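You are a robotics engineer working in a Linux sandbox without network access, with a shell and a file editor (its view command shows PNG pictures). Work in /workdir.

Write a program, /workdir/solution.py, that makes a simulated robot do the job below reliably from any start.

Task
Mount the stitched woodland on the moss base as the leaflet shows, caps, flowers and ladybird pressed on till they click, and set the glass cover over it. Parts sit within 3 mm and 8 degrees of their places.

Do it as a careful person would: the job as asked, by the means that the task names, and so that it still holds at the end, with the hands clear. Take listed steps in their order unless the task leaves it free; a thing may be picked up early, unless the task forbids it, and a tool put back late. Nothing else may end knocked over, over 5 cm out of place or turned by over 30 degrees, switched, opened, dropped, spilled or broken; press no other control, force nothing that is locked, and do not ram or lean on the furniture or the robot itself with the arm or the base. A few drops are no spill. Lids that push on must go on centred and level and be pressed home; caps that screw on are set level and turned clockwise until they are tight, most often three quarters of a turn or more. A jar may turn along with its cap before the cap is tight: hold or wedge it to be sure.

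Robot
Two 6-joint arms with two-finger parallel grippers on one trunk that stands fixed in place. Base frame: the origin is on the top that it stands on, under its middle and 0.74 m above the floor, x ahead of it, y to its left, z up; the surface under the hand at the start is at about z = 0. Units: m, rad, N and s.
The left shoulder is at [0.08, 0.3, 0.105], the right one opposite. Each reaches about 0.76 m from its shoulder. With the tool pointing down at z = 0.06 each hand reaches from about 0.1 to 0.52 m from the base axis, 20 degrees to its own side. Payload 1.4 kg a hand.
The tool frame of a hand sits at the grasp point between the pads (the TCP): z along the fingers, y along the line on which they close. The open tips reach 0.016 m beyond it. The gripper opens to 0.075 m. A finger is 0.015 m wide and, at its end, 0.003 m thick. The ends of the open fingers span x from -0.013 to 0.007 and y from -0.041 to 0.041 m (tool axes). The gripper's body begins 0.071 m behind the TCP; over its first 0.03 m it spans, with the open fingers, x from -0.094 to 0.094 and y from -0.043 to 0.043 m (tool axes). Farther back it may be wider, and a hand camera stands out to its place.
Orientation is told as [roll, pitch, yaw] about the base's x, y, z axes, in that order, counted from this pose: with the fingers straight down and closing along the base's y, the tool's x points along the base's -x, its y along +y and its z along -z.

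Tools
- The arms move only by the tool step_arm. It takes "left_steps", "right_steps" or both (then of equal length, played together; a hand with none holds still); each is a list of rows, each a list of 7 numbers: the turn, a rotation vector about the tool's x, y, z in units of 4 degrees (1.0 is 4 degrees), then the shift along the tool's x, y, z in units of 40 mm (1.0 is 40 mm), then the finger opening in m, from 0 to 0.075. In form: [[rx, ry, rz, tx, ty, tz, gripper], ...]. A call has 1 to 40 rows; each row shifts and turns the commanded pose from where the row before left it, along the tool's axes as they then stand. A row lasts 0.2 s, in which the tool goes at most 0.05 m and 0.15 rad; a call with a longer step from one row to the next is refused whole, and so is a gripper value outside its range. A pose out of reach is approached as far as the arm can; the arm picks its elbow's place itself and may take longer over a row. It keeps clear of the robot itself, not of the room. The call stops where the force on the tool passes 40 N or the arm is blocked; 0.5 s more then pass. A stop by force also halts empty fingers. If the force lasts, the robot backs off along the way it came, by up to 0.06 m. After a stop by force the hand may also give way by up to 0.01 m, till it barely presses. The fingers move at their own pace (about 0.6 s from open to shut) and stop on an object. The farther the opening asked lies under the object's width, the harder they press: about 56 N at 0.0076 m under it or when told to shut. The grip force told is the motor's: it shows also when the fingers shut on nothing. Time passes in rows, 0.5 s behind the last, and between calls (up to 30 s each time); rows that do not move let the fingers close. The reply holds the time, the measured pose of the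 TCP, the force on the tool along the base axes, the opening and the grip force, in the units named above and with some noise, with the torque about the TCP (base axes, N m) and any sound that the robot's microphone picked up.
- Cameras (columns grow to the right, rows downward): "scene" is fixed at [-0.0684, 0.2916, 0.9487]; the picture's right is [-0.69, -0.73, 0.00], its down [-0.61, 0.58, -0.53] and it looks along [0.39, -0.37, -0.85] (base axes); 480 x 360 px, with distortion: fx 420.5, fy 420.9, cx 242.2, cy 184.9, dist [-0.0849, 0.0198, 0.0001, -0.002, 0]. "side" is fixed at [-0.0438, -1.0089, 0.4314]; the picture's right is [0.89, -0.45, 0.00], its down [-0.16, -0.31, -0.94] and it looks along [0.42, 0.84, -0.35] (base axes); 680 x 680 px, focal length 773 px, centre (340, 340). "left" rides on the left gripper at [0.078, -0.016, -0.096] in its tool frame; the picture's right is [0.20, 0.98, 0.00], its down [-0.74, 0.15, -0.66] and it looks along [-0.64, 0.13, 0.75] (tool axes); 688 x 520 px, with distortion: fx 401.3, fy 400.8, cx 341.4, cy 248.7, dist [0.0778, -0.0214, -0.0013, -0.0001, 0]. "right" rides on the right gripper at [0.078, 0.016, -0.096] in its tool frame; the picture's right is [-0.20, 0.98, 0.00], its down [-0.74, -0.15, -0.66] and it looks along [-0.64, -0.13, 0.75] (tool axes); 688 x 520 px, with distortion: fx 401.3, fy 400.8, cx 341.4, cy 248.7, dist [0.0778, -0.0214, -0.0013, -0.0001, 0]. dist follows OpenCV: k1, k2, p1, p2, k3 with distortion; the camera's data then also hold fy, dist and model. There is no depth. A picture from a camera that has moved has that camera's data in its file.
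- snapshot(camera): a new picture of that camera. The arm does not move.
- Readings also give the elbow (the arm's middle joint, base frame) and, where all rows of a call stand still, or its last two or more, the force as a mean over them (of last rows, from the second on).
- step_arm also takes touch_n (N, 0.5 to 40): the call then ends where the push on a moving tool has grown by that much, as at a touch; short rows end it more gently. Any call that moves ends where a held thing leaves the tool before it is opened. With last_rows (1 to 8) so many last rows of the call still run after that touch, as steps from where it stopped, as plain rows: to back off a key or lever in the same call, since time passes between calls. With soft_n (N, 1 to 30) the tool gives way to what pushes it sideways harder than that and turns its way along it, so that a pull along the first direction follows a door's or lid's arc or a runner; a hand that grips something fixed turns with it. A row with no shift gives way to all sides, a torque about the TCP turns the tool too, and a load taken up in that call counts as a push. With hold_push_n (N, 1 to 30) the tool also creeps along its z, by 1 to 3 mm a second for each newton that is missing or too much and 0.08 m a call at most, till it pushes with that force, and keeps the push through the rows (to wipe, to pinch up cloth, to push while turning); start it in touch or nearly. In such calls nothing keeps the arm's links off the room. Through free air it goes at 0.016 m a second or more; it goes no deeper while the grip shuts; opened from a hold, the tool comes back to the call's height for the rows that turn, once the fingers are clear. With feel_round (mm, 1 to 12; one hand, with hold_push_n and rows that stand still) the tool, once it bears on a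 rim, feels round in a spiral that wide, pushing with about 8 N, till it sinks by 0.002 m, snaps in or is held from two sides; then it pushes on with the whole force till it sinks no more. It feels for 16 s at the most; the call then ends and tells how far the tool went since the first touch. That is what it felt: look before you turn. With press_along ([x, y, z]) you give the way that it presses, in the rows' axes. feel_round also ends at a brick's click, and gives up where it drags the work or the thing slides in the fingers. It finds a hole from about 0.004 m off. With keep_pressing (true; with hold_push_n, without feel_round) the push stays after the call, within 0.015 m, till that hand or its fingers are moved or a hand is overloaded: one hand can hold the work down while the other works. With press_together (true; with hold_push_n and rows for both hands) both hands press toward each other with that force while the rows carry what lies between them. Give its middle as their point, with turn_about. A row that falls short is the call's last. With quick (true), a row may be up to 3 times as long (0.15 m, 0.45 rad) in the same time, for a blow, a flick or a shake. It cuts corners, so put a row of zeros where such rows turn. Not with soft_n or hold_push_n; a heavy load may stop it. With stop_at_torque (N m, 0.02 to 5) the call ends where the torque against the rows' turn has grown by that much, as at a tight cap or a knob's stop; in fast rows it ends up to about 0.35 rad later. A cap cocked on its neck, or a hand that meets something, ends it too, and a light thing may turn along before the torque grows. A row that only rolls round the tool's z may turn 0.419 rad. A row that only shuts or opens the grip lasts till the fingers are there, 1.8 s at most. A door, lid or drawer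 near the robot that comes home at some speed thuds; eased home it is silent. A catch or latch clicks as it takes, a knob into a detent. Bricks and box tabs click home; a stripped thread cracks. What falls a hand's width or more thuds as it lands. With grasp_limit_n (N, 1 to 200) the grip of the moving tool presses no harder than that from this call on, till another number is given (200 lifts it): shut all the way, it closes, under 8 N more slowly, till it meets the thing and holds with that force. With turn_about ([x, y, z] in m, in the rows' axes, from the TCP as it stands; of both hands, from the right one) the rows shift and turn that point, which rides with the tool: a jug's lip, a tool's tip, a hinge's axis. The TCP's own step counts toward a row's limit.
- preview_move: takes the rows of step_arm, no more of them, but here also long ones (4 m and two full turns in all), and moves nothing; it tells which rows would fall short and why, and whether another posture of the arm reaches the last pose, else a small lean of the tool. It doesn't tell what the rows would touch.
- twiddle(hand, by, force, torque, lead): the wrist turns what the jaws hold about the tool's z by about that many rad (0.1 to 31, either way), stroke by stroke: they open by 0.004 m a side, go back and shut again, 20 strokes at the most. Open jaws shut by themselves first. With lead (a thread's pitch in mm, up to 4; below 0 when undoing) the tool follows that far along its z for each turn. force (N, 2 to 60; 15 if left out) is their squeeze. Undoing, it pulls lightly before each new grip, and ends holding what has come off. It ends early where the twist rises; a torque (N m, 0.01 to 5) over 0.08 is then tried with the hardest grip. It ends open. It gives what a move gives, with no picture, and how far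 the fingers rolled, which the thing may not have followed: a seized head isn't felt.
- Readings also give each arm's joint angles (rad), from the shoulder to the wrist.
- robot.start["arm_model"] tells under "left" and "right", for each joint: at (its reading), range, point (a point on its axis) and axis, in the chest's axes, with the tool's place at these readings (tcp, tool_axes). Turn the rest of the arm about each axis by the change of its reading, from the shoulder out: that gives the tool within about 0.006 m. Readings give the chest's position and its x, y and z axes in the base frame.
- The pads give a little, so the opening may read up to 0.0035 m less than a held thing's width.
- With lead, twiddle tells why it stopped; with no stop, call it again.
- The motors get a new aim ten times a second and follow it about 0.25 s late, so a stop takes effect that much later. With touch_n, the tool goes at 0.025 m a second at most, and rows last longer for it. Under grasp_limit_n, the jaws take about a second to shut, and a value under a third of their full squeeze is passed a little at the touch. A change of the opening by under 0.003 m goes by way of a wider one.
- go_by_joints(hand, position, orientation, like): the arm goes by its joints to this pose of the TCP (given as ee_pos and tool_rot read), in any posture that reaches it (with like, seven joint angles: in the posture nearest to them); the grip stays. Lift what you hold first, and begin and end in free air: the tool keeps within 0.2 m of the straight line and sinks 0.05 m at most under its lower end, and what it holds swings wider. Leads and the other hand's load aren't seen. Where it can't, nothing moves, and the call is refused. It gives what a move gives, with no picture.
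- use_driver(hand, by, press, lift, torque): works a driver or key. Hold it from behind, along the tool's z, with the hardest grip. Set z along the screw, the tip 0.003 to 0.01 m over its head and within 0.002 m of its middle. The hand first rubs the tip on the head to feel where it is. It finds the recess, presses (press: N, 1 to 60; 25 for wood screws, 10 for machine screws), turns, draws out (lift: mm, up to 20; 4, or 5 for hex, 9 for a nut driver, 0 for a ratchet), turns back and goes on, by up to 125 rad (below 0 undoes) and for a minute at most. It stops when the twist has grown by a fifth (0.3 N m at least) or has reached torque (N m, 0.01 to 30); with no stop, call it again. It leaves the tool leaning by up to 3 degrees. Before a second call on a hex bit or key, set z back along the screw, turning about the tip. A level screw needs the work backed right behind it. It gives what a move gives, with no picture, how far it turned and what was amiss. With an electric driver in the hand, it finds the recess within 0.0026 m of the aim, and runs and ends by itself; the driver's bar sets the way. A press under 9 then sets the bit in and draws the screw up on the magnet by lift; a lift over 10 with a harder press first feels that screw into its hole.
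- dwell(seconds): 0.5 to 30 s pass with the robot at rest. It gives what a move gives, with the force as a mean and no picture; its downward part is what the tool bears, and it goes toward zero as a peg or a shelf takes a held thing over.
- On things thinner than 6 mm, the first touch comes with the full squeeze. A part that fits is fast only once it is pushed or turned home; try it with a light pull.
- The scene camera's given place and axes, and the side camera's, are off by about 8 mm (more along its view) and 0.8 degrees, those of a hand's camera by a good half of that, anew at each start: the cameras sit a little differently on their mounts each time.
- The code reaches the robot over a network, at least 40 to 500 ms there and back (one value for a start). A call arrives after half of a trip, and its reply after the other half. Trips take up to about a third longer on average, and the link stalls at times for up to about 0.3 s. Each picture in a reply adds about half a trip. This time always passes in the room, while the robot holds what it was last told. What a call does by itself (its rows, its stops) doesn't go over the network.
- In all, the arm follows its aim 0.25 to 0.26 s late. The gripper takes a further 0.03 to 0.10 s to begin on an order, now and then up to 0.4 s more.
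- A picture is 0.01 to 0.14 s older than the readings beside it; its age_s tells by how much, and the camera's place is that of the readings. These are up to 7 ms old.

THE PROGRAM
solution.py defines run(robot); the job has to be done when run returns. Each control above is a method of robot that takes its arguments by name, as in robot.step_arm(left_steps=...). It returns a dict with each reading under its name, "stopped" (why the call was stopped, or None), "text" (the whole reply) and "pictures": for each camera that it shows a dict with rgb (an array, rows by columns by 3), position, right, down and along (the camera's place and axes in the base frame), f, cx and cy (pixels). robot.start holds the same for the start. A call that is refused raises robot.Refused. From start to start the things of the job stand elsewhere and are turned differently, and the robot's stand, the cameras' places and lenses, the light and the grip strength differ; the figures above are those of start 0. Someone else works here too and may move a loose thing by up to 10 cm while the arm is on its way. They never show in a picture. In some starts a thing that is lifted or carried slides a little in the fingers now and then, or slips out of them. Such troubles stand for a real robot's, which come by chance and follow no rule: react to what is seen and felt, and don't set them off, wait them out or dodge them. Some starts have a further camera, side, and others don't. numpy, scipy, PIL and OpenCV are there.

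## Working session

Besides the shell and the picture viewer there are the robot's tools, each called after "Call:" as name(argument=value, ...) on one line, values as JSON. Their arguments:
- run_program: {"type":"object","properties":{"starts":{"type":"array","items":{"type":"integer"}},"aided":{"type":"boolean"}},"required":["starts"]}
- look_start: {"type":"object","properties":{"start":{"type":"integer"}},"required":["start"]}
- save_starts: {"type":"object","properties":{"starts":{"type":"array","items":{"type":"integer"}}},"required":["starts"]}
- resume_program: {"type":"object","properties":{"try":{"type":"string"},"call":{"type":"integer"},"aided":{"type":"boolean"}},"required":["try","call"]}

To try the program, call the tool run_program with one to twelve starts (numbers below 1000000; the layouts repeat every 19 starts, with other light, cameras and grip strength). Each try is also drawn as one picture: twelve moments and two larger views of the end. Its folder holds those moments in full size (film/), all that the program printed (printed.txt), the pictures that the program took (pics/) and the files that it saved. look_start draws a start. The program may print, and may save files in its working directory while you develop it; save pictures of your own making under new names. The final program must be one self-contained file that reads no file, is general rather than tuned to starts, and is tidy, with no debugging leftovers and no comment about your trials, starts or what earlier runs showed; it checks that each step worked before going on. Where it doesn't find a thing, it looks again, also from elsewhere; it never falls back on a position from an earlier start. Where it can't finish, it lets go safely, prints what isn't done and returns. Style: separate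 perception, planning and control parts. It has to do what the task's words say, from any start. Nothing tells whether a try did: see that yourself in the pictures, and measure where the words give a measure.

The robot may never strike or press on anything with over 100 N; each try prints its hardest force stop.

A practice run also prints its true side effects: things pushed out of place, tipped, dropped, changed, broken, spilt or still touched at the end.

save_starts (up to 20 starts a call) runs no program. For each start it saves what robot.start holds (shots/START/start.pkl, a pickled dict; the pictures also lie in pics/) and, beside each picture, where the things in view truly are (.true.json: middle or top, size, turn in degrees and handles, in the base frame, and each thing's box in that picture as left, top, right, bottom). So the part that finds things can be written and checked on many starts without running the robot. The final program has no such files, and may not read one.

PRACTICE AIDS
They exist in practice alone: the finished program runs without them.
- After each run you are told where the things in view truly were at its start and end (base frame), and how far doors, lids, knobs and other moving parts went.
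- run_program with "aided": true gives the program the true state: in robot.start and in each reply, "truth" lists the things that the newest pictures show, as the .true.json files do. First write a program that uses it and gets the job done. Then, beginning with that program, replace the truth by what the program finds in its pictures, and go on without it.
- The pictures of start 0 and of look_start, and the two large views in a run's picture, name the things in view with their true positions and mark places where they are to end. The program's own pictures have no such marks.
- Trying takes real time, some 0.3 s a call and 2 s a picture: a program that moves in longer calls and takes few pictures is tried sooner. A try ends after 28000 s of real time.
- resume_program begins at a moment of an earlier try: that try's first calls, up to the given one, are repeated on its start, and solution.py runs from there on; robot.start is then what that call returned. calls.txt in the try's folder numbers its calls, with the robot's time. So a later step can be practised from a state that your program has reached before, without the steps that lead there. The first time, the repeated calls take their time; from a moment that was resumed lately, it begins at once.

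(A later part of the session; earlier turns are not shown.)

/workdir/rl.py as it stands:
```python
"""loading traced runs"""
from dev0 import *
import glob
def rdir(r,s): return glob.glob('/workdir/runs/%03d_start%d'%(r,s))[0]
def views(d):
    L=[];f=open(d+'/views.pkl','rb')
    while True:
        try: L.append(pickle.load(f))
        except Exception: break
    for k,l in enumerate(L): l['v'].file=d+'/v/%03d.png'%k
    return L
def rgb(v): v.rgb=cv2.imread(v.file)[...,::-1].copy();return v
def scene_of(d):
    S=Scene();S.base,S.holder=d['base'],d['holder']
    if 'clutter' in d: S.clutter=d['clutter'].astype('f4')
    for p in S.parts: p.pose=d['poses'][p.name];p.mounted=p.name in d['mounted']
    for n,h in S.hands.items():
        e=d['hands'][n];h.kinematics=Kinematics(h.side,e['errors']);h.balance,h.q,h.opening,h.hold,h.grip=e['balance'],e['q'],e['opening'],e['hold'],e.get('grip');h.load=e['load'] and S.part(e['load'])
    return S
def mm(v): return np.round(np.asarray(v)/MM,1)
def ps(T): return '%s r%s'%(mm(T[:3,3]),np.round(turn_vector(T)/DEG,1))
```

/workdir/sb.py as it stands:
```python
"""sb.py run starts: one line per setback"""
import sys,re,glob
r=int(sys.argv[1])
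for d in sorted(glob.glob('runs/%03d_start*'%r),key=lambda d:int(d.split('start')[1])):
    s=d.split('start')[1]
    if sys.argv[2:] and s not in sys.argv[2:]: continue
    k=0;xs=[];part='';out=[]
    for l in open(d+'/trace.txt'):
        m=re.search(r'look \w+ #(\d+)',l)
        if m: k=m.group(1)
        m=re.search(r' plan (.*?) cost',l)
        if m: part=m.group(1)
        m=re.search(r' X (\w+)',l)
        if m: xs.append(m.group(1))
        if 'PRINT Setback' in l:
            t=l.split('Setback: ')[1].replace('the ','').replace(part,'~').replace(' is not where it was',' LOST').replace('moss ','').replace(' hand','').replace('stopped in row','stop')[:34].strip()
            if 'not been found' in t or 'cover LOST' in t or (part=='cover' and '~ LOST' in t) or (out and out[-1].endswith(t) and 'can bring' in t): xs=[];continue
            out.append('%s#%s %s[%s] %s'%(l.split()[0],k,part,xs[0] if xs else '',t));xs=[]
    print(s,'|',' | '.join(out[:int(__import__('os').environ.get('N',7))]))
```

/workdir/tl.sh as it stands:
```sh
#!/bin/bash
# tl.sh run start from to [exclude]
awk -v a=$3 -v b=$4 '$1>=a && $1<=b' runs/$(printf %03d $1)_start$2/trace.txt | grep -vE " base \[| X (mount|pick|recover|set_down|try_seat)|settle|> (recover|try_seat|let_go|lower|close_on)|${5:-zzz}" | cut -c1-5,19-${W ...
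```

```bash
cd /workdir && cat src/62_grips.py; sed -n 1,200p src/20_arm_model.py | grep -n "PARKED\|ASIDE\|def stand_distance\|def self_gap" -A12 | head -120
```

```text
# =============================================================================================
# Planning: grips, and how a part gets from where it lies to its seat
# =============================================================================================

GRIP_PITCHES = DEG * np.r_[-160, -140, -125, -110:111:10, 125, 140, 160, 180]
HANDOVER_COST, SET_DOWN_COST = 4.0, 3.0
PUSH_LIFT = 0.04 * Z


@dataclass(eq=False)
class Grip:
    """A way of holding a shape."""
    pose: np.ndarray                 # the tool's pose in the shape's frame
    width: float
    retreat: np.ndarray              # the tool's step back to where the fingers are clear
    cost: float = 0.0                # how poorly it holds
    mounting_cost: float = 0.0       # how poorly it serves to put the part in its seat
    leeway: float = 0.0              # how much of the planned gaps it may use up


def present_grip(hand):
    """The grip in which a hand has its load, which is never quite the planned one."""
    return replace(hand.grip, pose=inverse(hand.hold), cost=0.0, leeway=3 * MM)


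@dataclass(eq=False)
class Reach:
    """How a hand takes or leaves a part in some grip at some place."""
    cost: float = np.inf
    tool: np.ndarray = None
    opening: float = FULL_OPENING
    shortfall: float = 0.0           # how much less deeply than the grip says the fingers go


def grip_places(shape):
    """Where the pads may close on a shape: x, z, turn about z, width (mm, degrees), two costs."""
    top = shape.height / MM
    return {
        "acorn": [(0, 21.5, 0, 19.4, 0, 0), (0, 2, 0, 8, 0.3, np.inf)],
        "stalk": [(0, z, 0, 13.3, 0.01 * abs(z - 45), 0) for z in np.arange(top - 14, 30, -16)]
                 + [(0, 15, 0, 17, 0.5, 1), (0, 2, 0, 8, 0.5, np.inf)],
        "stem": [(0, z, 0, 9.8, 0, 0) for z in {28, top - 25}]
                + [(0, top - 14, 0, 13.2, 0.5, 0), (0, 2, 0, 8, 0.5, np.inf)],
        "fern": [(0, z, 0, 5.6, 0.004 * z, 0.01 * z) for z in (38, 50, top - 18)]
                + [(0, z, 90, 20, 0, 0) for z in (14.5, 17.5)]
                + [(0, 18, 0, 12, 0, 0), (0, 2, 0, 5, 0.3, np.inf), (0, 2, 90, 14, 0.8, np.inf),
                   (0, 37, 90, 29, 2, np.inf)],
        "snail": [(-2.5, 27, a, 13.4, 0, 0) for a in (0, 180)]
                 + [(0, 1.5, a, 14 if a % 180 else 5, 0.3, np.inf) for a in (0, 90, 180, 270)]
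                 + [(-2.2, 28, a, 19, 1.0, 1.0) for a in (90, 270)],
        "cap": [(0, 7, 0, 2 * shape.corners[:, 0].max() / MM, 0, 0)],
        "flower": [(0, 11, 0, 28.6, 0, 0), (0, 2, 0, 22, 1.5, 1.0)],
        "ladybird": [(0, 7, 0, 18, 0, 0)],
        "cover": [(0, 168, 0, 27, 0, 0)],
    }[shape.kind]


def sight_cost(tool, best_slant):
    """How poorly the camera of a tool, posed in a shape's frame, sees the shape's foot."""
    camera = tool @ CAMERA_MOUNT[1]
    slant = np.arctan2(np.cross(tool[:3, 1], -Z) @ camera[:3, 3], camera[2, 3])
    _, down, along = inverse(camera)[:3, 3]
    return min(((slant - best_slant) / (22 * DEG)) ** 2, 10) + 20 * (down < -0.5 * along)


@lru_cache(maxsize=None)
def grips_of(shape):
    """The grips in which the pads close on the intended place and nothing else is in the way."""
    grips = []
    slant = DEG * (28 if shape.height > 0.04 else 18)
    for (x, z, spin, width, *costs), pitch in itertools.product(grip_places(shape), GRIP_PITCHES):
        depth = MM * (11 if shape.snaps_on or z < 5 else 9 if shape.has_peg else 5)
        pose = (shift(MM * np.array([x, 0, z])) @ turn_z(spin * DEG) @ turn_y(pitch) @ TOOL_DOWN
                @ shift(-Z * depth))
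        across, side, along = apply(inverse(pose), shape.skin).T
        between = (along < 0.0175) & (across < 0.0088) & (across > along - 0.0225)
        body = hand_balls(0, width * MM + 2 * MM)
        if np.all(abs(side[between]) < (width / 2 + 1) * MM) \
                and shape.gaps(placed(pose, body[body[:, 2] < -0.03])).min() > 0:
            extent = along[abs(across) < 0.013].min() - MM
            grips.append(Grip(pose, width * MM, shift(-Z * min(0.026 - extent, 0.06)), costs[0],
                              costs[1] + (shape.kind != "cover") * sight_cost(pose, slant)))
    return grips


def mishap_costs(part, tools):
    """How closely the tool poses repeat those at which the part gave trouble."""
    return sum(2 * np.exp(-(norm(tools[:, :3, 3] - tool[:3, 3], axis=1) / 0.1) ** 2
                          - (norm(tools[:, :3, :3] - tool[:3, :3], axis=(1, 2)) / 0.5) ** 2)
               for pair in part.mishaps for tool in pair)


def grip_variants(shape, grips, is_loose):
    """For each grip, the tool poses in the shape's frame that lead to it; and how askew these are.

    A loose part turns to suit the fingers as they close.
    """
    spins = shape.spins(is_loose)
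    leans = DEG * np.array([0, -10, 10, -20, 20] if is_loose and shape.has_peg else [0])
    tools = (spins[:, None] @ np.array([grip.pose for grip in grips])[:, None, None]
             @ about(PADS, turn_x(leans)))
    askew = 4 * abs(spins[:, 1, :1]) * (not shape.is_round) + 7 * abs(leans)
    return tools.reshape(len(grips), -1, 4, 4), askew.ravel()


def cramp_costs(space, postures, width, ground_slack, leeway):
    """How cramped the hand, opened round that width, is on each row of postures."""
    balls = replace(space.hand, load=None, opening=width + 7 * MM).balls(postures)
    doubt = 0.04 * (norm(balls[..., :3] - balls[..., :1, :3], axis=-1) - width).clip(0)
    heights = balls[..., 2] - balls[..., 3]
    lowest = heights < heights.min(-1, keepdims=True) + 0.01
    gaps = (space.gaps(balls, ground_slack * lowest) - doubt).min((1, 2)) + leeway
    folded = np.maximum(1 - space.hand.own_gap(postures, balls).min(1) / 0.02, 0)
    costs = 4 * MM / np.maximum(gaps, MM) + 4 * folded ** 2
    free = (gaps > MM) & (folded < 1.7) & (self_gap(space.hand.side, postures).min(1) > 4 * MM)
    return np.where(free, costs, np.inf), gaps


def is_marginal(space, postures):
    """For each row of postures, whether a hold that is a little askew puts one out of reach."""
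    sways = about(PADS, turn_y([-3 * DEG, 3 * DEG]))
    tools = space.hand.kinematics.tool(postures)[:, :, None] @ sways
    return np.isnan(space.postures(tools)).any((1, 2, 3))


def plan_reaches(scene, hand, part, pose, grips, ignore=()):
    """For each grip, the best way of taking or leaving the part at the pose."""
    shape, space = part.shape, Space.at_best(scene, hand, [part, *ignore])
    foot = scene.ground_distance(apply(pose, shape.corners)).min()
    tools, askew = grip_variants(shape, grips, pose is part.pose and abs(foot) < 8 * MM)
    foot = foot if abs(foot) < 8 * MM else 0

    reaches = []
    for grip, some in zip(grips, pose @ tools):
        # Finger tips that would meet the ground take the part less deeply.
        most_back = (5.6 if shape.has_peg else 3.6) * MM + grip.leeway
        heights = scene.ground_distance(apply(some, finger_corners(grip.width + 8 * MM)))
        backs = np.maximum(foot - heights.min(1), 0) / np.maximum(-some[:, 2, 2], 0.1)
        some = some @ shift(-Z * backs[:, None])
        costs = (grip.cost + askew + 0.8 * angle_between(some[:, :3, 2], -Z) ** 2
                 + 2 * (backs / most_back) ** 2 + mishap_costs(part, some))
        order = np.argsort(costs)
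        order = order[(backs[order] < most_back) & (some[order, 2, 2] < 0.1)]
        best = Reach()
        for batch in np.split(order, range(24, len(order), 24)):
            if not len(batch) or costs[batch[0]] > best.cost:
                break
            stages = [some[batch] @ shift(share * grip.retreat[:3, 3]) for share in (0, 0.5, 1)]
            postures = space.postures(np.stack(stages + [shift(shape.lift) @ some[batch]], 1))
            room = joint_room(postures).min(1)
            batch, postures, room = batch[room > 0], postures[room > 0], room[room > 0]
            cramps, gaps = cramp_costs(space, postures, grip.width, 4 * MM - foot, grip.leeway)
            if pose is not part.pose and not grip.leeway:
                cramps += 6 * is_marginal(space, postures)
            haul = 3 * hand.bears_weight * norm((postures[:, 0] - hand.q) * JOINT_LEVERS, axis=1)
            for k, total, gap in zip(batch, costs[batch] + cramps + haul + 0.08 / room, gaps):
                if total < best.cost:
                    best = Reach(total, some[k], grip.width + 6 * MM + min(gap, 0.012), backs[k])
        reaches.append(best)
    return reaches


def costs_of(reaches):
    return np.array([reach.cost for reach in reaches])


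@lru_cache(maxsize=None)
def pairing_costs(shape, side, grip):
    """For one hand's grip, how awkward each grip and spin of the other hand is at the same time."""
    grips, spins = grips_of(shape), shape.spins()
    first = placed(grip.pose, hand_balls(side, grip.width + 6 * MM))
    costs = np.full((len(grips), len(spins)), np.inf)
    for k, second in enumerate(grips):
        tools = spins @ second.pose
        apart = tools[:, :3, 2] @ grip.pose[:3, 2] < 0.2
        if shape.is_round:
            apart[1::2] = False
        if apart.any():
            balls = np.vstack([hand_balls(-side, second.width)[:2 * len(FINGER_BALLS)],
                               hand_balls(-side, second.width + 0.016)])
            doubt = 0.2 * np.maximum(-balls[:, 2] - 0.01, 0)
            gap = np.maximum((ball_gaps(placed(tools[apart], balls), first) - doubt).min(1), 1e-6)
            costs[k, apart] = np.where(gap > 3 * MM, second.cost + 0.01 / gap, np.inf)
    return costs


def plan_meeting(scene, giver, offset, rng):
    """A posture of the giver, in mid-air, at which the other tool can be at the offset from its own."""
    taker = replace(scene.other(giver), opening=FULL_OPENING)
    count = 6000
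    tools = (shift(rng.uniform([0.2, -0.15, 0.14], [0.5, 0.15, 0.38], (count, 3)))
             @ turn_z(rng.uniform(-np.pi, np.pi, count)) @ turn_y(np.arccos(rng.uniform(-1, 1, count)))
             @ turn_z(rng.uniform(-np.pi, np.pi, count)))[:, None]
    spaces = Space.at_best(scene, giver), Space.at_best(scene, taker)
    stages = shift([0 * Z, -0.045 * Z])
    giving, taking = spaces[0].postures(tools @ stages), spaces[1].postures(tools @ offset @ stages)
    room = np.minimum(joint_room(giving), joint_room(taking)).min(1)
    for k in np.argsort(-room)[:60]:
        if room[k] > 0.1 and spaces[0].clearance(giving[k]).min() > TRAVEL_GAP \
                and spaces[1].clearance(taking[k]).min() > TRAVEL_GAP:
            return giving[k, 0]
    return None


def rate_spots(scene, part, spots, hands):
    """For resting poses on the table, how unhandy they are for the hands, and their free room."""
    places, balls = apply(spots, part.shape.middle), placed(spots, part.shape.balls)
    room = np.min([Space.at_best(scene, hands[0], [part]).gaps(balls, 1.0),
                   scene.table_room(balls[..., :3].reshape(-1, 3)).reshape(len(spots), -1)
                   - balls[..., 3], stand_distance(balls[..., :3]) / 2 - balls[..., 3]], (0, 2))
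    costs = np.max([abs(norm((places - swivel_point(hand.side))[:, :2], axis=1) - 0.3)
                    for hand in hands], 0)
    return costs - 5 * np.minimum(room, 0.035), room


def free_spots(scene, part, rest, hands, rng, shun=None):
    """Resting poses on the table, clear of other things and handy for the hands, best first."""
    count = 800
    spots = (shift(rng.uniform([0.12, -0.7, 0], [0.55, 0.7, 0], (count, 3)))
             @ turn_z(rng.uniform(-np.pi, np.pi, count)) @ rest)
    costs, room = rate_spots(scene, part, spots, hands)
    if shun is not None:
        costs -= 3 * np.minimum(norm(apply(spots, part.shape.middle) - shun, axis=1),
                                0.12 + part.shape.height)
    order = np.argsort(costs)
    return spots[order[room[order] > 0.012]]


@dataclass
class Push:
    """How the tips of the fingers slide a part over the table."""
    hand: Hand
    opening: float
    start: np.ndarray                # the tool's poses
    end: np.ndarray
    spot: np.ndarray                 # where the part should come to lie
    cost: float                      # how cramped the hand is on the way


def pushing_attitudes(outward, is_open, count, rng):
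    """Random attitudes of a tool that pushes along x, given the heading away from its arm.

    Open fingers steer a part between them; shut ones may lean any way, and so reach farther.
    """
    if is_open:
        return (turn_z(np.pi * rng.integers(2, size=count)) @ turn_y(rng.uniform(-0.8, 0.8, count))
                @ turn_x(rng.uniform(-0.1, 0.1, count)) @ TOOL_DOWN)
    return (turn_z(rng.normal(outward, 0.5)) @ turn_y(rng.uniform(-1.25, 0.5, count))
            @ turn_z(rng.uniform(-2, 2, count)) @ TOOL_DOWN)


def plan_pushes(scene, hand, part, is_open, rng):
    """Pushes that bring the part to a handier place, best first."""
    count = 3000
    frames = shift(part.middle * [1, 1, 0]) @ turn_z(rng.uniform(-np.pi, np.pi, count))
    steps = frames[:, :3, 0] * rng.uniform(0.02, 0.1, (count, 1))
    ahead, aside, _ = np.moveaxis(apply(inverse(frames) @ part.pose, part.shape.skin[::7]), -1, 0)
    openings = np.clip(np.ptp(aside, axis=1) / 2 * is_open, 8 * MM, 0.03)
    rears = np.min(ahead * (abs(aside) < openings[:, None] / 2), 1, keepdims=True)
    openings *= is_open
    x, y, _ = -apply(inverse(frames), swivel_point(hand.side)).T
    touches = (frames @ shift(X * rears + 3 * MM * Z)
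               @ pushing_attitudes(np.arctan2(y, x), is_open, count, rng) @ shift(-16 * MM * Z))
    starts = shift(-unit(steps) * rng.uniform(0.01, 0.04, (count, 1))) @ touches
    ends, spots = shift(steps) @ touches, shift(steps) @ part.pose
    before, during = Space.at_best(scene, hand), Space.at_best(scene, hand, [part])
    postures = before.postures(np.stack([shift(PUSH_LIFT) @ starts, starts,
                                         *np.linspace(touches, ends, 5)], 1))
    valid = np.flatnonzero(joint_room(postures).min(1) > 0)
    costs, room = rate_spots(scene, part, np.array([part.pose, *spots[valid]]), [hand])
    for cost, k in sorted(zip(costs[1:], valid)):
        cramps = [cramp_costs(space, some[None], openings[k] - 7 * MM, 6 * MM, 0)[0]
                  for space, some in ((before, postures[k, :2]), (during, postures[k, 2:]))]
        way = np.linspace(part.pose, spots[k], 6)
        if cost < costs[0] + 0.02 and np.max(cramps) < np.inf \
                and rate_spots(scene, part, way, [hand])[1].min() >= min(room[0], 5 * MM):
            yield Push(hand, openings[k], starts[k], ends[k], spots[k], np.sum(cramps))


def plan_release(scene, hand, rng):
    """Where a hand that cannot bring its load to rest leaves it with the shortest way to fall."""
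    count, shape, space = 2000, hand.load.shape, Space.at_best(scene, hand)
    opening = hand.opening + 0.012
    tools = (shift(rng.uniform([0.15, -0.6, 0], [0.5, 0.6, 0], (count, 3)))
             @ turn_z(rng.uniform(-np.pi, np.pi, count)) @ turn_y(rng.uniform(0, 1.2, count))
             @ turn_z(rng.uniform(-np.pi, np.pi, count)) @ TOOL_DOWN)
    corners = np.vstack([apply(hand.hold, shape.corners), finger_corners(opening)])
    tools = shift(-Z * apply(tools, corners)[..., 2:].min(1)) @ tools
    middles = apply(tools @ hand.hold, shape.middle)
    postures = space.postures(np.stack([tools, tools @ hand.grip.retreat,
                                        shift(shape.lift) @ tools], 1))
    for k in np.argsort(middles[:, 2] - np.minimum(scene.table_room(middles), shape.height)):
        if not np.isnan(postures[k]).any():
            balls = hand.balls(postures[k])
            if min(space.gaps(balls, 0.03).min(), *hand.own_gap(postures[k], balls)) > TRAVEL_GAP:
                return Reach(0.0, tools[k], opening)
    raise NoWay(f"no place to put the {hand.load.name} down")


@dataclass
class Route:
    """The first stage of a part's way: who takes it how, and what is done with it then."""
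    cost: float = np.inf
    hand: Hand = None
    grip: Grip = None
    pick: Reach = None
    spot: np.ndarray = None          # where it is set down, if so
    takers: list = None              # the grips in which the other hand may take it over, if so


class RoutePlanner:
    """Finds the cheapest way to bring a part from where it is, held or not, to its seat."""

    def __init__(self, scene, part, rng, ignore=()):
        self.scene, self.part, self.rng, self.ignore = scene, part, rng, ignore
        self.grips, self.best = grips_of(part.shape), Route()
        self.mounting = lru_cache(self.mounting)

    def costs(self, hand, pose, grips):
        return costs_of(plan_reaches(self.scene, hand, self.part, pose, grips, self.ignore))

    def mounting(self, hand, grip=None):
        grips = [grip] if grip else self.grips
        return (self.costs(hand, self.scene.seat(self.part), grips)
                + [grip.mounting_cost for grip in grips])

    def offer(self, route, cost, **details):
        if route.cost + cost < self.best.cost:
            self.best = replace(route, cost=route.cost + cost, **details)

    def beginnings(self):
        """The ways in which a hand has, or can get, hold of the part, cheapest first."""
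        part, routes = self.part, []
        for hand in self.scene.hands.values():
            if hand.load is part:
                return [Route(0.0, hand, present_grip(hand))]
        for hand in self.scene.hands.values():
            picks = plan_reaches(self.scene, hand, part, part.pose, self.grips, self.ignore)
            routes += [Route(pick.cost + self.rng.uniform(0, 0.5 * part.failures), hand, grip, pick)
                       for grip, pick in zip(self.grips, picks) if pick.cost < np.inf]
        return sorted(routes, key=lambda route: route.cost)

    def plan(self):
        routes = self.beginnings()
        for route in routes:
            self.offer(route, self.mounting(route.hand)[self.grips.index(route.grip)] if route.pick
                       else self.mounting(route.hand, route.grip)[0])
        distinct = {(route.hand, route.grip.width, apply(route.grip.pose, PADS)[2].round(3),
                     round(route.grip.pose[2, 0])): route for route in routes[::-1]}
        for route in sorted(distinct.values(), key=lambda route: route.cost)[:8]:
            self.try_set_down(route)
            self.try_handover(route)
        return self.best

    def try_set_down(self, route):
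        """Offers to stand the part on the table, to be taken anew by either hand."""
        shape = self.part.shape
        detour = SET_DOWN_COST + 60 * shape.height * shape.has_peg
        if shape.has_peg and shape.height > 0.05:
            return
        for hand in self.scene.hands.values():
            if route.cost + detour < self.best.cost - 1 > self.mounting(hand).min() + detour:
                for spot in free_spots(self.scene, self.part, np.eye(4), [route.hand, hand],
                                       self.rng)[:3 if shape.is_round else 8]:
                    down = self.costs(route.hand, spot, [route.grip])[0]
                    if down < np.inf:
                        onward = self.costs(hand, spot, self.grips) + self.mounting(hand)
                        self.offer(route, detour + down / 2 + onward.min(), spot=spot)

    def try_handover(self, route):
        """Offers to pass the part to the other hand, which mounts it or passes it back."""
        shape, hand, other = self.part.shape, route.hand, self.scene.other(route.hand)
        if shape.kind == "cover" or route.cost + HANDOVER_COST + 1 > self.best.cost:
            return
        taking = pairing_costs(shape, hand.side, route.grip)
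        onward = self.mounting(other).copy()
        if (taking.min(1) + onward).min() > HANDOVER_COST + 2:
            for k in np.flatnonzero(taking.min(1) < np.inf):
                back = pairing_costs(shape, other.side, self.grips[k]).min(1) + self.mounting(hand)
                onward[k] = min(onward[k], HANDOVER_COST + back.min())
        totals = HANDOVER_COST + taking + onward[:, None]
        order = [np.unravel_index(k, totals.shape) for k in np.argsort(totals, None)[:12]]
        self.offer(route, totals.min(), takers=[
            replace(self.grips[k], pose=shape.spins()[spin] @ self.grips[k].pose)
            for k, spin in order if totals[k, spin] < np.inf])

    def plan_aside(self, shun):
        """The cheapest way to put the part, resting as it does, down well away from a point."""
        part = self.part
        rest = min(part.shape.rests, key=lambda rest: abs(rest[2, 2] - part.pose[2, 2])
                   + 0.1 * abs(rest[2, 1] - part.pose[2, 1]))
        for route in self.beginnings()[:4]:
            for spot in free_spots(self.scene, part, rest, [route.hand], self.rng, shun)[:4]:
                self.offer(route, self.costs(route.hand, spot, [route.grip])[0], spot=spot)
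        return self.best

    def plan_push(self, worst=np.inf):
        """The push after which the part is easiest to pick up, at the worst cost or less; or None."""
        for is_open in (True, False):
            pushes = [push for hand in self.scene.hands.values() for push in itertools.islice(
                plan_pushes(self.scene, hand, self.part, is_open, self.rng), 0, 30, 3)]
            costs = [min(self.costs(push.hand, push.spot, self.grips).min(), 30) + 2 * push.cost
                     for push in pushes]
            if pushes and min(costs) <= worst:
                return pushes[np.argmin(costs)]
        return None
17:PARKED, ASIDE = np.array([[0.8, -0.3, 1.35, 1.3, 0, 0], [1.5, 0, 1.2, 1.3, 0, 0]])   # left arm
18-
19-CAMERA_MOUNT = {1: shift([0.0783, -0.01625, -0.09625]) @ turn([-0.5993, -0.4881, 1.3047]),
20-                -1: shift([0.0783, 0.01625, -0.09625]) @ turn([-0.5150, -0.6328, 1.6903])}
21-
22-
23-def swivel_point(side):
24-    return np.array([0.06, 0.3 * side, 0.105])
25-
26-
27-def mirrored(side, q):
28-    """A posture of the left arm, as the arm of the given side takes it."""
29-    return q * [side, 1, 1, 1, side, side]
--
175:def stand_distance(points):
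176-    """How far points are from the zone round its own stand that the robot keeps out of."""
177-    x, y, z = np.moveaxis(points, -1, 0)
178-    feet = prism_distance(np.hypot(x - 0.06, abs(y) - 0.3) - 0.05, z - 0.10)
179-    mast = np.hypot(x + 0.32 * np.maximum(z - 0.06, 0), y) - np.where(z < 0.08, 0.045, 0.035)
180-    plates = prism_distance(prism_distance(abs(x - 0.06) - 0.042, abs(abs(y) - 0.3) - 0.106),
181-                            z - 0.026)
182-    return np.minimum(feet, np.minimum(plates, mast) - 0.01)
183-
184-
185:def self_gap(side, q):
186-    """The gap between a hand and its own upper arm."""
187-    upper, _, _, tool = link_frames(side, q)
188-    balls = hand_balls(side, FULL_OPENING / 2)
189-    x, y, z = np.moveaxis(apply(inverse(upper) @ tool, balls[:, :3]), -1, 0)
190-    distance = np.sqrt(x ** 2 + y ** 2 + (z - np.clip(z, 0, UPPER_ARM)) ** 2)
191-    return (distance - 0.05 - balls[:, 3]).min(-1)
192-
193-
```

```bash
cd /workdir && cat wrapper.py devrun.py build.py; cat traces.py | head -150
```

```text
import sys;sys.path.insert(0,'/workdir')
from devrun import *
def run(robot): wrap_run(robot,cached=True,cap=150)
"""tracing wrapper round sol.py for practice runs"""
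from dev0 import *
import shutil,sol,copy,functools,traceback
ST=dict(n=0,clock=0.,depth=0,job=None,truth=None,views=[],calls=[],f=None,tag='',save=True,robot=None)
def tr(*a):
    if ST['f'] is None: ST['f']=open('trace.txt','a',buffering=1)
    print('%4d %6.1f %5.0f'%(ST['n'],ST['clock'],time.process_time()),' '*ST['depth'],*a,file=ST['f'])
def mm(v): return np.round(np.asarray(v)/MM,1)
def ps(T): return '%s r%s'%(mm(T[:3,3]),np.round(turn_vector(T)/DEG,1))
T0=time.time()
class Cap(Exception): pass
class Rob:
    def __init__(s,robot): s.robot=robot;s.Refused=robot.Refused;s.start=robot.start;ST['truth']=robot.start.get('truth');ST['robot']=s
    def __getattr__(s,k):
        def f(**a):
            ST['n']+=1
            if time.time()-T0>ST.get('cap',20)*60 or os.path.exists('/workdir/STOP'): raise Cap()
            try: r=getattr(s.robot,k)(**a)
            except s.Refused as e: tr('REFUSED',k,str(e)[:200]);raise
            if r.get('truth'): ST['truth']=r['truth']
            ST['clock']=r.get('clock',ST['clock'])
            if k!='snapshot':
                ST['reply']=r
                ST['calls'].append((ST['n'],k,a,{x:y for x,y in r.items() if x not in('pictures','truth')}))
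                extra=[l for l in r['text'].splitlines() if not re.match(r'(left|right)_|clock|chest',l)]
                if r.get('stopped') or any(re.search('sound|hear|click|thud|reach|left the|slid|leant',l) for l in extra): tr('!!',k,r.get('stopped'),' | '.join(extra)[:300])
            return r
        return f
def traced(cls,name,show=lambda *a,**k:'',after=None):
    old=getattr(cls,name)
    @functools.wraps(old)
    def f(*a,**k):
        tr('>',name,show(*a,**k));ST['depth']+=1;tag=ST['tag'];ST['tag']=tag+'/'+name
        try:
            r=old(*a,**k)
            if after: tr('=',after(r,*a,**k))
            return r
        except Exception as e: tr('X',name,type(e).__name__,e);raise
        finally: ST['depth']-=1;ST['tag']=tag
    setattr(cls,name,f)
def noted(cls,name,after):
    old=getattr(cls,name)
    @functools.wraps(old)
    def f(*a,**k):
        r=old(*a,**k);tr(name,after(r,*a,**k));return r
    setattr(cls,name,f)
def state(S):
    return dict(base=S.base,holder=S.holder,poses={p.name:None if p.pose is None else p.pose.copy() for p in S.parts},mounted=[p.name for p in S.parts if p.mounted],
        hands={n:dict(q=h.q,opening=h.opening,load=h.load and h.load.name,hold=h.hold,grip=h.grip,errors=h.kinematics.errors,balance=h.balance) for n,h in S.hands.items()})
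_look=Arm.look
def look(s):
    v=_look(s);k=v.k=len(ST['views']);c=copy.copy(v);c.rgb=None
    if ST['save']: os.makedirs('v',exist_ok=True);cv2.imwrite('v/%03d.png'%k,v.rgb[...,::-1],[cv2.IMWRITE_PNG_COMPRESSION,1])
    ST['views'].append(dict(v=c,tag=ST['tag'],n=ST['n'],truth=ST['truth'],state=state(ST['job'].scene)));tr('look',s.name,'#%d'%k)
    with open('views.pkl','ab') as f: pickle.dump(ST['views'][-1],f)
    return v
Arm.look=look
def rs(r): return 'cost %.1f %s %s %s%s%s'%(r.cost,r.hand and r.hand.name,r.grip and gs(r.grip),'pick ' if r.pick else '','spot ' if r.spot is not None else '','takers' if r.takers else '')
def gs(g): return '%d/%d/%d'%(g.width/MM,apply(g.pose,Z*.011)[2]/MM+.5,np.round(np.arctan2(g.pose[2,0],-g.pose[2,2])/DEG))
def frc(a): return 'F%s w%.1f'%(np.array(ST['reply'][a.name+'_contact_force']),a.hand.opening/MM)
exec(open('/workdir/traces.py').read())
def cache_name(): return '/workdir/cache/%d.pkl'%startno()
def save_cache(job):
    S=job.scene;os.makedirs('/workdir/cache',exist_ok=True)
    pickle.dump(dict(state(S),clutter=S.clutter.astype('f2'),moss=job.watcher.moss),open(cache_name(),'wb'))
def restore(S,d):
    S.base,S.holder=d['base'],d['holder']
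    if 'clutter' in d: S.clutter=d['clutter'].astype('f4')
    for p in S.parts: p.pose=d['poses'][p.name];p.mounted=p.name in d['mounted']
    for n,h in S.hands.items(): h.kinematics=Kinematics(h.side,d['hands'][n]['errors']);h.balance=d['hands'][n]['balance']
_init=Job.__init__
def init(s,robot): _init(s,robot);ST['job']=s
Job.__init__=init
_survey=Watcher.survey
def survey(s):
    if ST.get('cached') and os.path.exists(cache_name()):
        d=pickle.load(open(cache_name(),'rb'));s.scene.set_clutter(unknown_clutter())
        for arm in s.arms: arm.follow([arm.aim-[0,.5,.05,0,0,0]]);s.arms.park(arm)
        restore(s.scene,d);s.moss=d['moss'];s.scene.sought=[]
    else: _survey(s);save_cache(ST['job'])
    shutil.copy(cache_name(),'cache.pkl')
    tr('missing',[p.name for p in s.scene.parts if p.pose is None])
Watcher.survey=survey
def wrap_run(robot,f=None,**o):
    ST.update(o)
    try: (f or sol.run)(Rob(robot))
    except Cap: print('CAP')
    except Exception: tr(traceback.format_exc());print(traceback.format_exc()[-300:]);open('/workdir/STOP','w')
    finally: pickle.dump(dict(calls=ST['calls'],state=state(ST['job'].scene)),open('end.pkl','wb'));import resource;print('cpu %.0f views %d rss %d'%(time.process_time(),len(ST['views']),resource.getrusage(0).ru_maxrss/1024))
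def _pr(*a):
    tr('PRINT',*a);ST['np']=ST.get('np',0)+1
    if ST['np']<=5 or not a[0].startswith('Setback'): print(str(a[0])[:110])
    if ST['np']>40: raise Cap()
sol.print=_pr
import glob,sys
s=''.join(open(f).read() for f in sorted(glob.glob('/workdir/src/*.py')))
open('/workdir/sol.py','w').write(s)
if 'final' in sys.argv: open('/workdir/solution.py','w').write(s.rstrip()+'\n')
from tt import true_of,true_base
def truth_of(S,p):
    T=ST['truth'];B=true_base(T)
    if not T or p.pose is None: return ''
    t=true_of(T,p,p.middle)
    if not t: return ''
    if B is None or (S.bearer(p) and not S.bearer(p).mounted) or norm(p.middle-S.base[:3,3])>.25: return 'T tilt %d'%t['tilt']
    return 'T %s tilt %d'%((mm(apply(inverse(S.seat(p))@S.base@inverse(B),np.array(t['centre']))-p.shape.middle)).round(1),t['tilt'])
def hg(h): return ps(shift(-PADS)@h.hold@h.grip.pose@shift(PADS))
def off(a): return 'off %s'%mm(ST['job'].fitter.offset(a.hand)) if a.hand.load and re.search('mount|cover',ST['tag']) else ''
for m in('survey','calibrate','seek_base'): traced(Watcher,m)
traced(Watcher,'seek',lambda s,parts,*a,**k:[p.name for p in parts][:3],lambda r,s,parts,*a,**k:[(p.name,None if p.pose is None else ps(p.pose)) for p in parts][:3])
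_mb=Scene.move_base
def mb(s,p): tr('base',ps(inverse(s.base)@p));_mb(s,p)
Scene.move_base=mb
noted(Watcher,'measure_load',lambda r,s,h,v:'%.2f/%.2f hold %s %s %s'%(ST['fh'],h.certainty,hg(h),off(s.arms.of[h]),truth_of(s.scene,h.load)))
_fh=sol.fit_held
def fh(*a):
    r=_fh(*a);ST['fh']=r[1];return r
sol.fit_held=fh
_tb=Watcher.track_base
def tb(*a):
    r=_tb(*a)
    if not r: tr('NOMATCH')
    return r
Watcher.track_base=tb
traced(Handler,'pick',lambda s,a,p,*r:(a.name,p.name,ps(p.pose)))
_cf=Watcher.confirm
def cf(s,p,v,*x):
    b=p.pose;m=p.middle
    try: _cf(s,p,v,*x)
    finally: tr('confirm',p.name,'%.2f'%ST['agr'],ps(shift(-m)@p.pose@inverse(b)@shift(m)))
Watcher.confirm=cf
_ag=sol.agreement
def ag(*a,**k): ST['agr']=r=_ag(*a,**k);return r
sol.agreement=ag;ST['agr']=0
noted(Handler,'reach_round',lambda r,s,a,p,g,t:'d %s %.2f'%(mm((r-t)[:3,3]),ST['agr']))
noted(Watcher,'measure_cover',lambda r,s,h,v:'%.2f hold %s %s %s'%(ST['agr'],hg(h),off(s.arms.of[h]),truth_of(s.scene,h.load)))
noted(Arm,'press',lambda r,a,f,n:'%d %s %s %s'%(f,frc(a),off(a),'CLICKED' if a.clicked else ''))
noted(Fitter,'correct_by_touch',lambda r,s,h,v:'hold %s %s'%(hg(h),off(s.arms.of[h])));traced(Fitter,'touch_down')
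noted(Fitter,'is_stuck',lambda r,s,a:str(r))
noted(Watcher,'glance_at_base',lambda r,s,a:'%s %s'%(off(a),truth_of(s.scene,a.hand.load) if a.hand.load else ''))
traced(Fitter,'mount',lambda s,a:(a.name,a.hand.load.name));traced(Fitter,'set_cover');traced(Fitter,'try_seat',lambda s,a,o:mm(o),lambda r,*a:r)
traced(Handler,'close_on',lambda s,a,p,g,*x:(a.name,p.name,gs(g)),lambda r,s,a,*x:frc(a))
for m in('lower','let_go','set_down','hand_over','put_away'): traced(Handler,m,lambda s,a,*x:a.name)
_cs=Scene.is_seated
def cs(s,p):
    r=_cs(s,p)
    if p.pose is None or not s.has_seat(p): return r
    tr('seated',r,p.name,'%.2f'%ST['agr'],ps(shift(-p.shape.middle)@inverse(s.seat(p))@p.pose@inverse(p.shape.nearest_alike(s.seat(p),p.pose))@s.seat(p)@shift(p.shape.middle)),truth_of(s,p));return r
Scene.is_seated=cs
traced(Watcher,'check_seated')
noted(Arm,'glide',lambda r,a,*t,**k:'miss %s %s %s %s'%(mm(apply(a.hand.tool,PADS)-apply(t[-1],PADS)),frc(a),'push' if 'force' in k else '',off(a)))
noted(Arm,'dip',lambda r,a,p,d:'%.1f %s %s'%(d/MM,frc(a),off(a)));noted(Arm,'relax',lambda r,a:off(a))
noted(Arm,'settle',lambda r,a,t,p,*x:'miss %s'%(mm(apply(a.hand.tool,p)-apply(t,p))))
noted(Arms,'travel',lambda r,s,a,g,*x:'%s %s miss %s'%(a.name,np.round(g,2),mm(a.hand.tool[:3,3]-a.hand.kinematics.tool(g)[:3,3])))
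noted(RoutePlanner,'plan',lambda r,s:s.part.name+' '+rs(r))
noted(RoutePlanner,'plan_aside',lambda r,s,*a:s.part.name+' '+rs(r))
traced(Handler,'slide',lambda s,p,u:(p.name,u.hand.name,mm(u.spot-p.pose)[:2,3]));traced(Job,'clear_way');traced(Job,'recover',lambda s,t:str(t))
```

```bash
cd /workdir && N=12 python3 sb.py 22 49; W=170 ./tl.sh 22 49 280 345; cat mv.py | head -40
```

```text
49 | 292#90 tall fern[pick] left has lost sight of ~. | 307#96 tall fern[pick] left has lost sight of ~. | 323#101 tall fern[pick] left has lost sight of ~. | 478#145 tall fern[close_on] left did not get hold of ~. | 498#152 tall fern[clear_way] no can bring ~ to its place.
 280 look left #87
 280 glance_at_base off [-0. -0.1 0. ] T [2.1 -0.3 0.5] tilt 3
 281 press 23 F[0.3 -0.3 21.3] w11.5 off [-7.8 -3.4 -6.7] 
 281 = True
 282 relax off [-0.8 -0.8 -0.6]
 284 glide miss [-0.2 -0.1 -0.2] F[-0.5 1.3 -2.2] w31.5 
 284 seated True tall stalk 0.89 [0. -0. 0.] r[0. 0. 0.] T [-0.1 -0.8 0.5] tilt 0
 285 look left #88
 285 glance_at_base 
 285 > check_seated 
 285 seated True tall stalk 0.83 [-0.1 -0.3 0.1] r[0.3 -0.2 -0. ] T [-0.1 -0.8 0.5] tilt 0
 285 plan tall fern cost 17.3 left 14/2/-140 pick takers
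 285 > pick ('left', 'tall fern', '[584.9 692.8 4.4] r[31.6 112.4 104.9]')
 287 travel left [0.66 0.96 0.97 0.37 0.01 -0.17] miss [2.2 -2.4 2.8]
 288 look left #89
 288 confirm tall fern 0.72 [-1.3 -2.5 -2.1] r[0.5 -0.1 -0.1]
 289 glide miss [1.9 -1. 5.5] F[-0.2 -0.2 3.3] w24.5 
 291 look left #90
 292 glide miss [1. -1.2 -0.6] F[6.2 5.1 -0.2] w24.5 
 292 PRINT Setback: the left hand has lost sight of the tall fern.
 292 > seek ['tall fern']
 293 travel left [0.84 0.72 0.94 0.75 -0.44 -1.63] miss [1.2 -1.1 -2.8]
 294 look left #91
 295 travel left [1.03 0.84 0.71 1.17 -0.52 -1.07] miss [1.6 -0.4 2.3]
 296 look left #92
 297 travel left [0.73 0.85 0.83 0.79 0.01 -1.81] miss [-3.3 2.7 -0.4]
 298 look left #93
 299 travel left [0.63 0.95 0.76 0.76 -0.28 -1.99] miss [-2.4 5.2 -1.1]
 300 look left #94
 300 = [('tall fern', '[586.4 693.4 0.3] r[36. 110.5 108. ]')]
 300 seated False tall fern 0.83 [453.8 234.8 -77. ] r[-85.7 39.6 -34.2] T tilt 93
 300 plan tall fern cost 20.3 left 14/2/-140 pick takers
 300 > pick ('left', 'tall fern', '[586.4 693.4 0.3] r[36. 110.5 108. ]')
 302 travel left [0.61 1.02 0.85 0.47 0.16 -0.06] miss [-1.4 2. 2.9]
 303 look left #95
 303 confirm tall fern 0.80 [-1.9 -1.2 0.3] r[-0.5 0.1 1.3]
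 304 glide miss [-1.2 1.8 5.9] F[-2.6 -0.7 3.5] w24.4 
 306 look left #96
 307 glide miss [-0.7 0.4 -0.1] F[8. 5.9 0. ] w24.5 
 307 PRINT Setback: the left hand has lost sight of the tall fern.
 307 > seek ['tall fern']
 308 travel left [0.56 0.81 0.75 0.92 0.24 1.74] miss [-1.3 1.9 -2.6]
 309 look left #97
 310 travel left [0.61 0.64 1.1 0.81 0.37 1.82] miss [1.9 -1.3 -3. ]
 311 look left #98
 313 travel left [0.63 0.6 1.47 0.18 0.25 -1.75] miss [0.3 3.7 4.3]
 314 look left #99
 314 = [('tall fern', '[586.7 692.7 2.3] r[34.1 111.3 106.4]')]
 314 seated False tall fern 0.84 [453.8 234.1 -75.5] r[-87.1 38.5 -35.2] T tilt 93
 314 plan tall fern cost 21.5 left 14/2/-140 pick takers
 314 > pick ('left', 'tall fern', '[586.7 692.7 2.3] r[34.1 111.3 106.4]')
 316 travel left [0.65 0.96 0.97 0.37 0.04 -0.14] miss [2.9 -0.6 2.2]
 317 look left #100
 317 confirm tall fern 0.76 [-1.8 0.1 -1.2] r[-0.2 0.1 0.8]
 318 glide miss [2.5 -1.7 5.9] F[0.2 -0.2 4. ] w23.5 
 322 look left #101
 323 glide miss [3. -0.1 0.8] F[6.4 4.3 -0.4] w23.5 
 323 PRINT Setback: the left hand has lost sight of the tall fern.
 323 > seek ['tall fern']
 324 travel left [0.99 0.63 0.93 0.89 -0.65 -1.78] miss [2.4 -0.4 1. ]
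 325 look left #102
 326 travel left [1.06 0.83 0.77 1.12 -0.57 -1.16] miss [3.2 -3.1 3. ]
 327 look left #103
 328 travel left [0.75 1. 0.56 0.92 -0.14 -1.74] miss [-3.1 2.2 1.8]
 329 look left #104
 330 travel left [0.99 0.76 1.2 0.38 -0.02 -1.85] miss [0.3 0.5 -3.6]
 331 look left #105
 332 travel left [1.04 0.69 1.13 0.82 -0.23 -1.18] miss [-0.9 0.2 0.3]
 333 look left #106
 334 travel left [0.72 0.89 0.9 0.66 -0.45 -1.63] miss [-2.6 2. 1.3]
 335 look left #107
 335 = [('tall fern', '[586.7 693.4 0.1] r[34.2 111. 107.2]')]
 335 seated False tall fern 0.76 [453.8 235. -77.4] r[-86.6 38.4 -34.8] T tilt 93
 335 plan short fern cost 12.6 left 20/15/-100 pick takers
 335 > pick ('left', 'short fern', '[421.4 375.4 7. ] r[50.4 94.6 86.8]')
 337 travel left [0.26 0.48 1.54 0.98 0.03 -0.3 ] miss [-1.3 2.9 0.5]
 338 look left #108
 338 confirm short fern 0.90 [1. -1.1 -1.9] r[0.2 -0.1 -0.1]
 339 glide miss [-1.6 2.3 6. ] F[0.5 1. 6.6] w30.5 
 344 look left #109
 344 reach_round d [1.3 1.3 -0.5] 0.88
"""mv.py run s:k s:k ... : full small pictures from several starts; env SEG, N, C"""
from rl import *
from ov import PAL
E=os.environ.get;r=int(sys.argv[1]);T=[];N=int(E('N',300));Ls={}
for a in sys.argv[2:]:
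    s,k=map(int,a.split(':'));d=rdir(r,s);L=Ls.setdefault(s,None) or views(d);Ls[s]=L;v=rgb(L[k]['v']);v.balance=pickle.load(open(d+'/cache.pkl','rb'))['hands'][v.hand]['balance'];ims=[]
    for im in [v.rgb]+([PAL[v.labels].repeat(2,0).repeat(2,1)] if E('SEG') else []):
        if E('H'): h=int(E('H'));im=im[max(175-h,0):max(175-h,0)+2*h,344-h:344+h]
        ims.append(cv2.resize(np.ascontiguousarray(im[...,::-1]),(N,N*im.shape[0]//im.shape[1]),interpolation=cv2.INTER_AREA))
    cv2.putText(ims[0],a+' '+v.hand[0],(3,14),0,.5,(0,255,255));T.append(np.vstack(ims))
C=int(E('C',5));T+=[T[0]*0]*(-len(T)%C if len(T)>C else 0)
cv2.imwrite('/workdir/v/a.png',np.vstack([np.hstack(T[i:i+C]) for i in range(0,len(T),C)]))
```

```bash
cd /workdir && SEG=1 N=400 C=4 timeout 100 python3 mv.py 22 49:89 49:90 49:96 49:145; W=170 ./tl.sh 22 49 440 500 "travel\|look" | tail -50
```

```text
 498 PRINT Setback: no hand can bring the tall fern to its place.
 498 plan tall fern cost inf None None 
 498 > clear_way 
 498 plan tall fern cost inf None None 
 498 plan tall fern cost inf None None 
 498 plan tall fern cost inf None None 
 498 plan tall fern cost inf None None 
 498 plan tall fern cost inf None None 
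 498 plan tall fern cost inf None None 
 498 plan_aside tall fern cost inf None None 
 498 X clear_way Trouble no hand can bring the tall fern to its place
 498 PRINT Setback: no hand can bring the tall fern to its place.
 498 plan tall fern cost inf None None 
 498 > clear_way 
 498 plan tall fern cost inf None None 
 498 plan tall fern cost inf None None 
 498 plan tall fern cost inf None None 
 498 plan tall fern cost inf None None 
 498 plan tall fern cost inf None None 
 498 plan tall fern cost inf None None 
 498 plan_aside tall fern cost inf None None 
 498 X clear_way Trouble no hand can bring the tall fern to its place
 498 PRINT Setback: no hand can bring the tall fern to its place.
 498 plan tall fern cost inf None None 
 498 > clear_way 
 498 plan tall fern cost inf None None 
 498 plan tall fern cost inf None None 
 498 plan tall fern cost inf None None 
 498 plan tall fern cost inf None None 
 498 plan tall fern cost inf None None 
 498 plan tall fern cost inf None None 
 498 plan_aside tall fern cost inf None None 
 498 X clear_way Trouble no hand can bring the tall fern to its place
 498 PRINT Setback: no hand can bring the tall fern to its place.
 498 plan tall fern cost inf None None 
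 498 > clear_way 
 498 plan tall fern cost inf None None 
 498 plan tall fern cost inf None None 
 498 plan tall fern cost inf None None 
 498 plan tall fern cost inf None None 
 498 plan tall fern cost inf None None 
 498 plan tall fern cost inf None None 
 498 plan_aside tall fern cost inf None None 
 498 X clear_way Trouble no hand can bring the tall fern to its place
 498 PRINT Setback: no hand can bring the tall fern to its place.
 498 plan yellow cap cost 1.7 left 34/7/10 pick 
 498 > pick ('left', 'yellow cap', '[274.9 -28.4 0.2] r[0.2 -0. -0.2]')
 499 travel right [0.27 -0.01 1.8 0.85 0.5 1.18] miss [0.5 1.1 -1. ]
 500 look right #153
 500 confirm cover 0.88 [0.5 -1.2 -0.3] r[-0.1 0.2 0.9]
```

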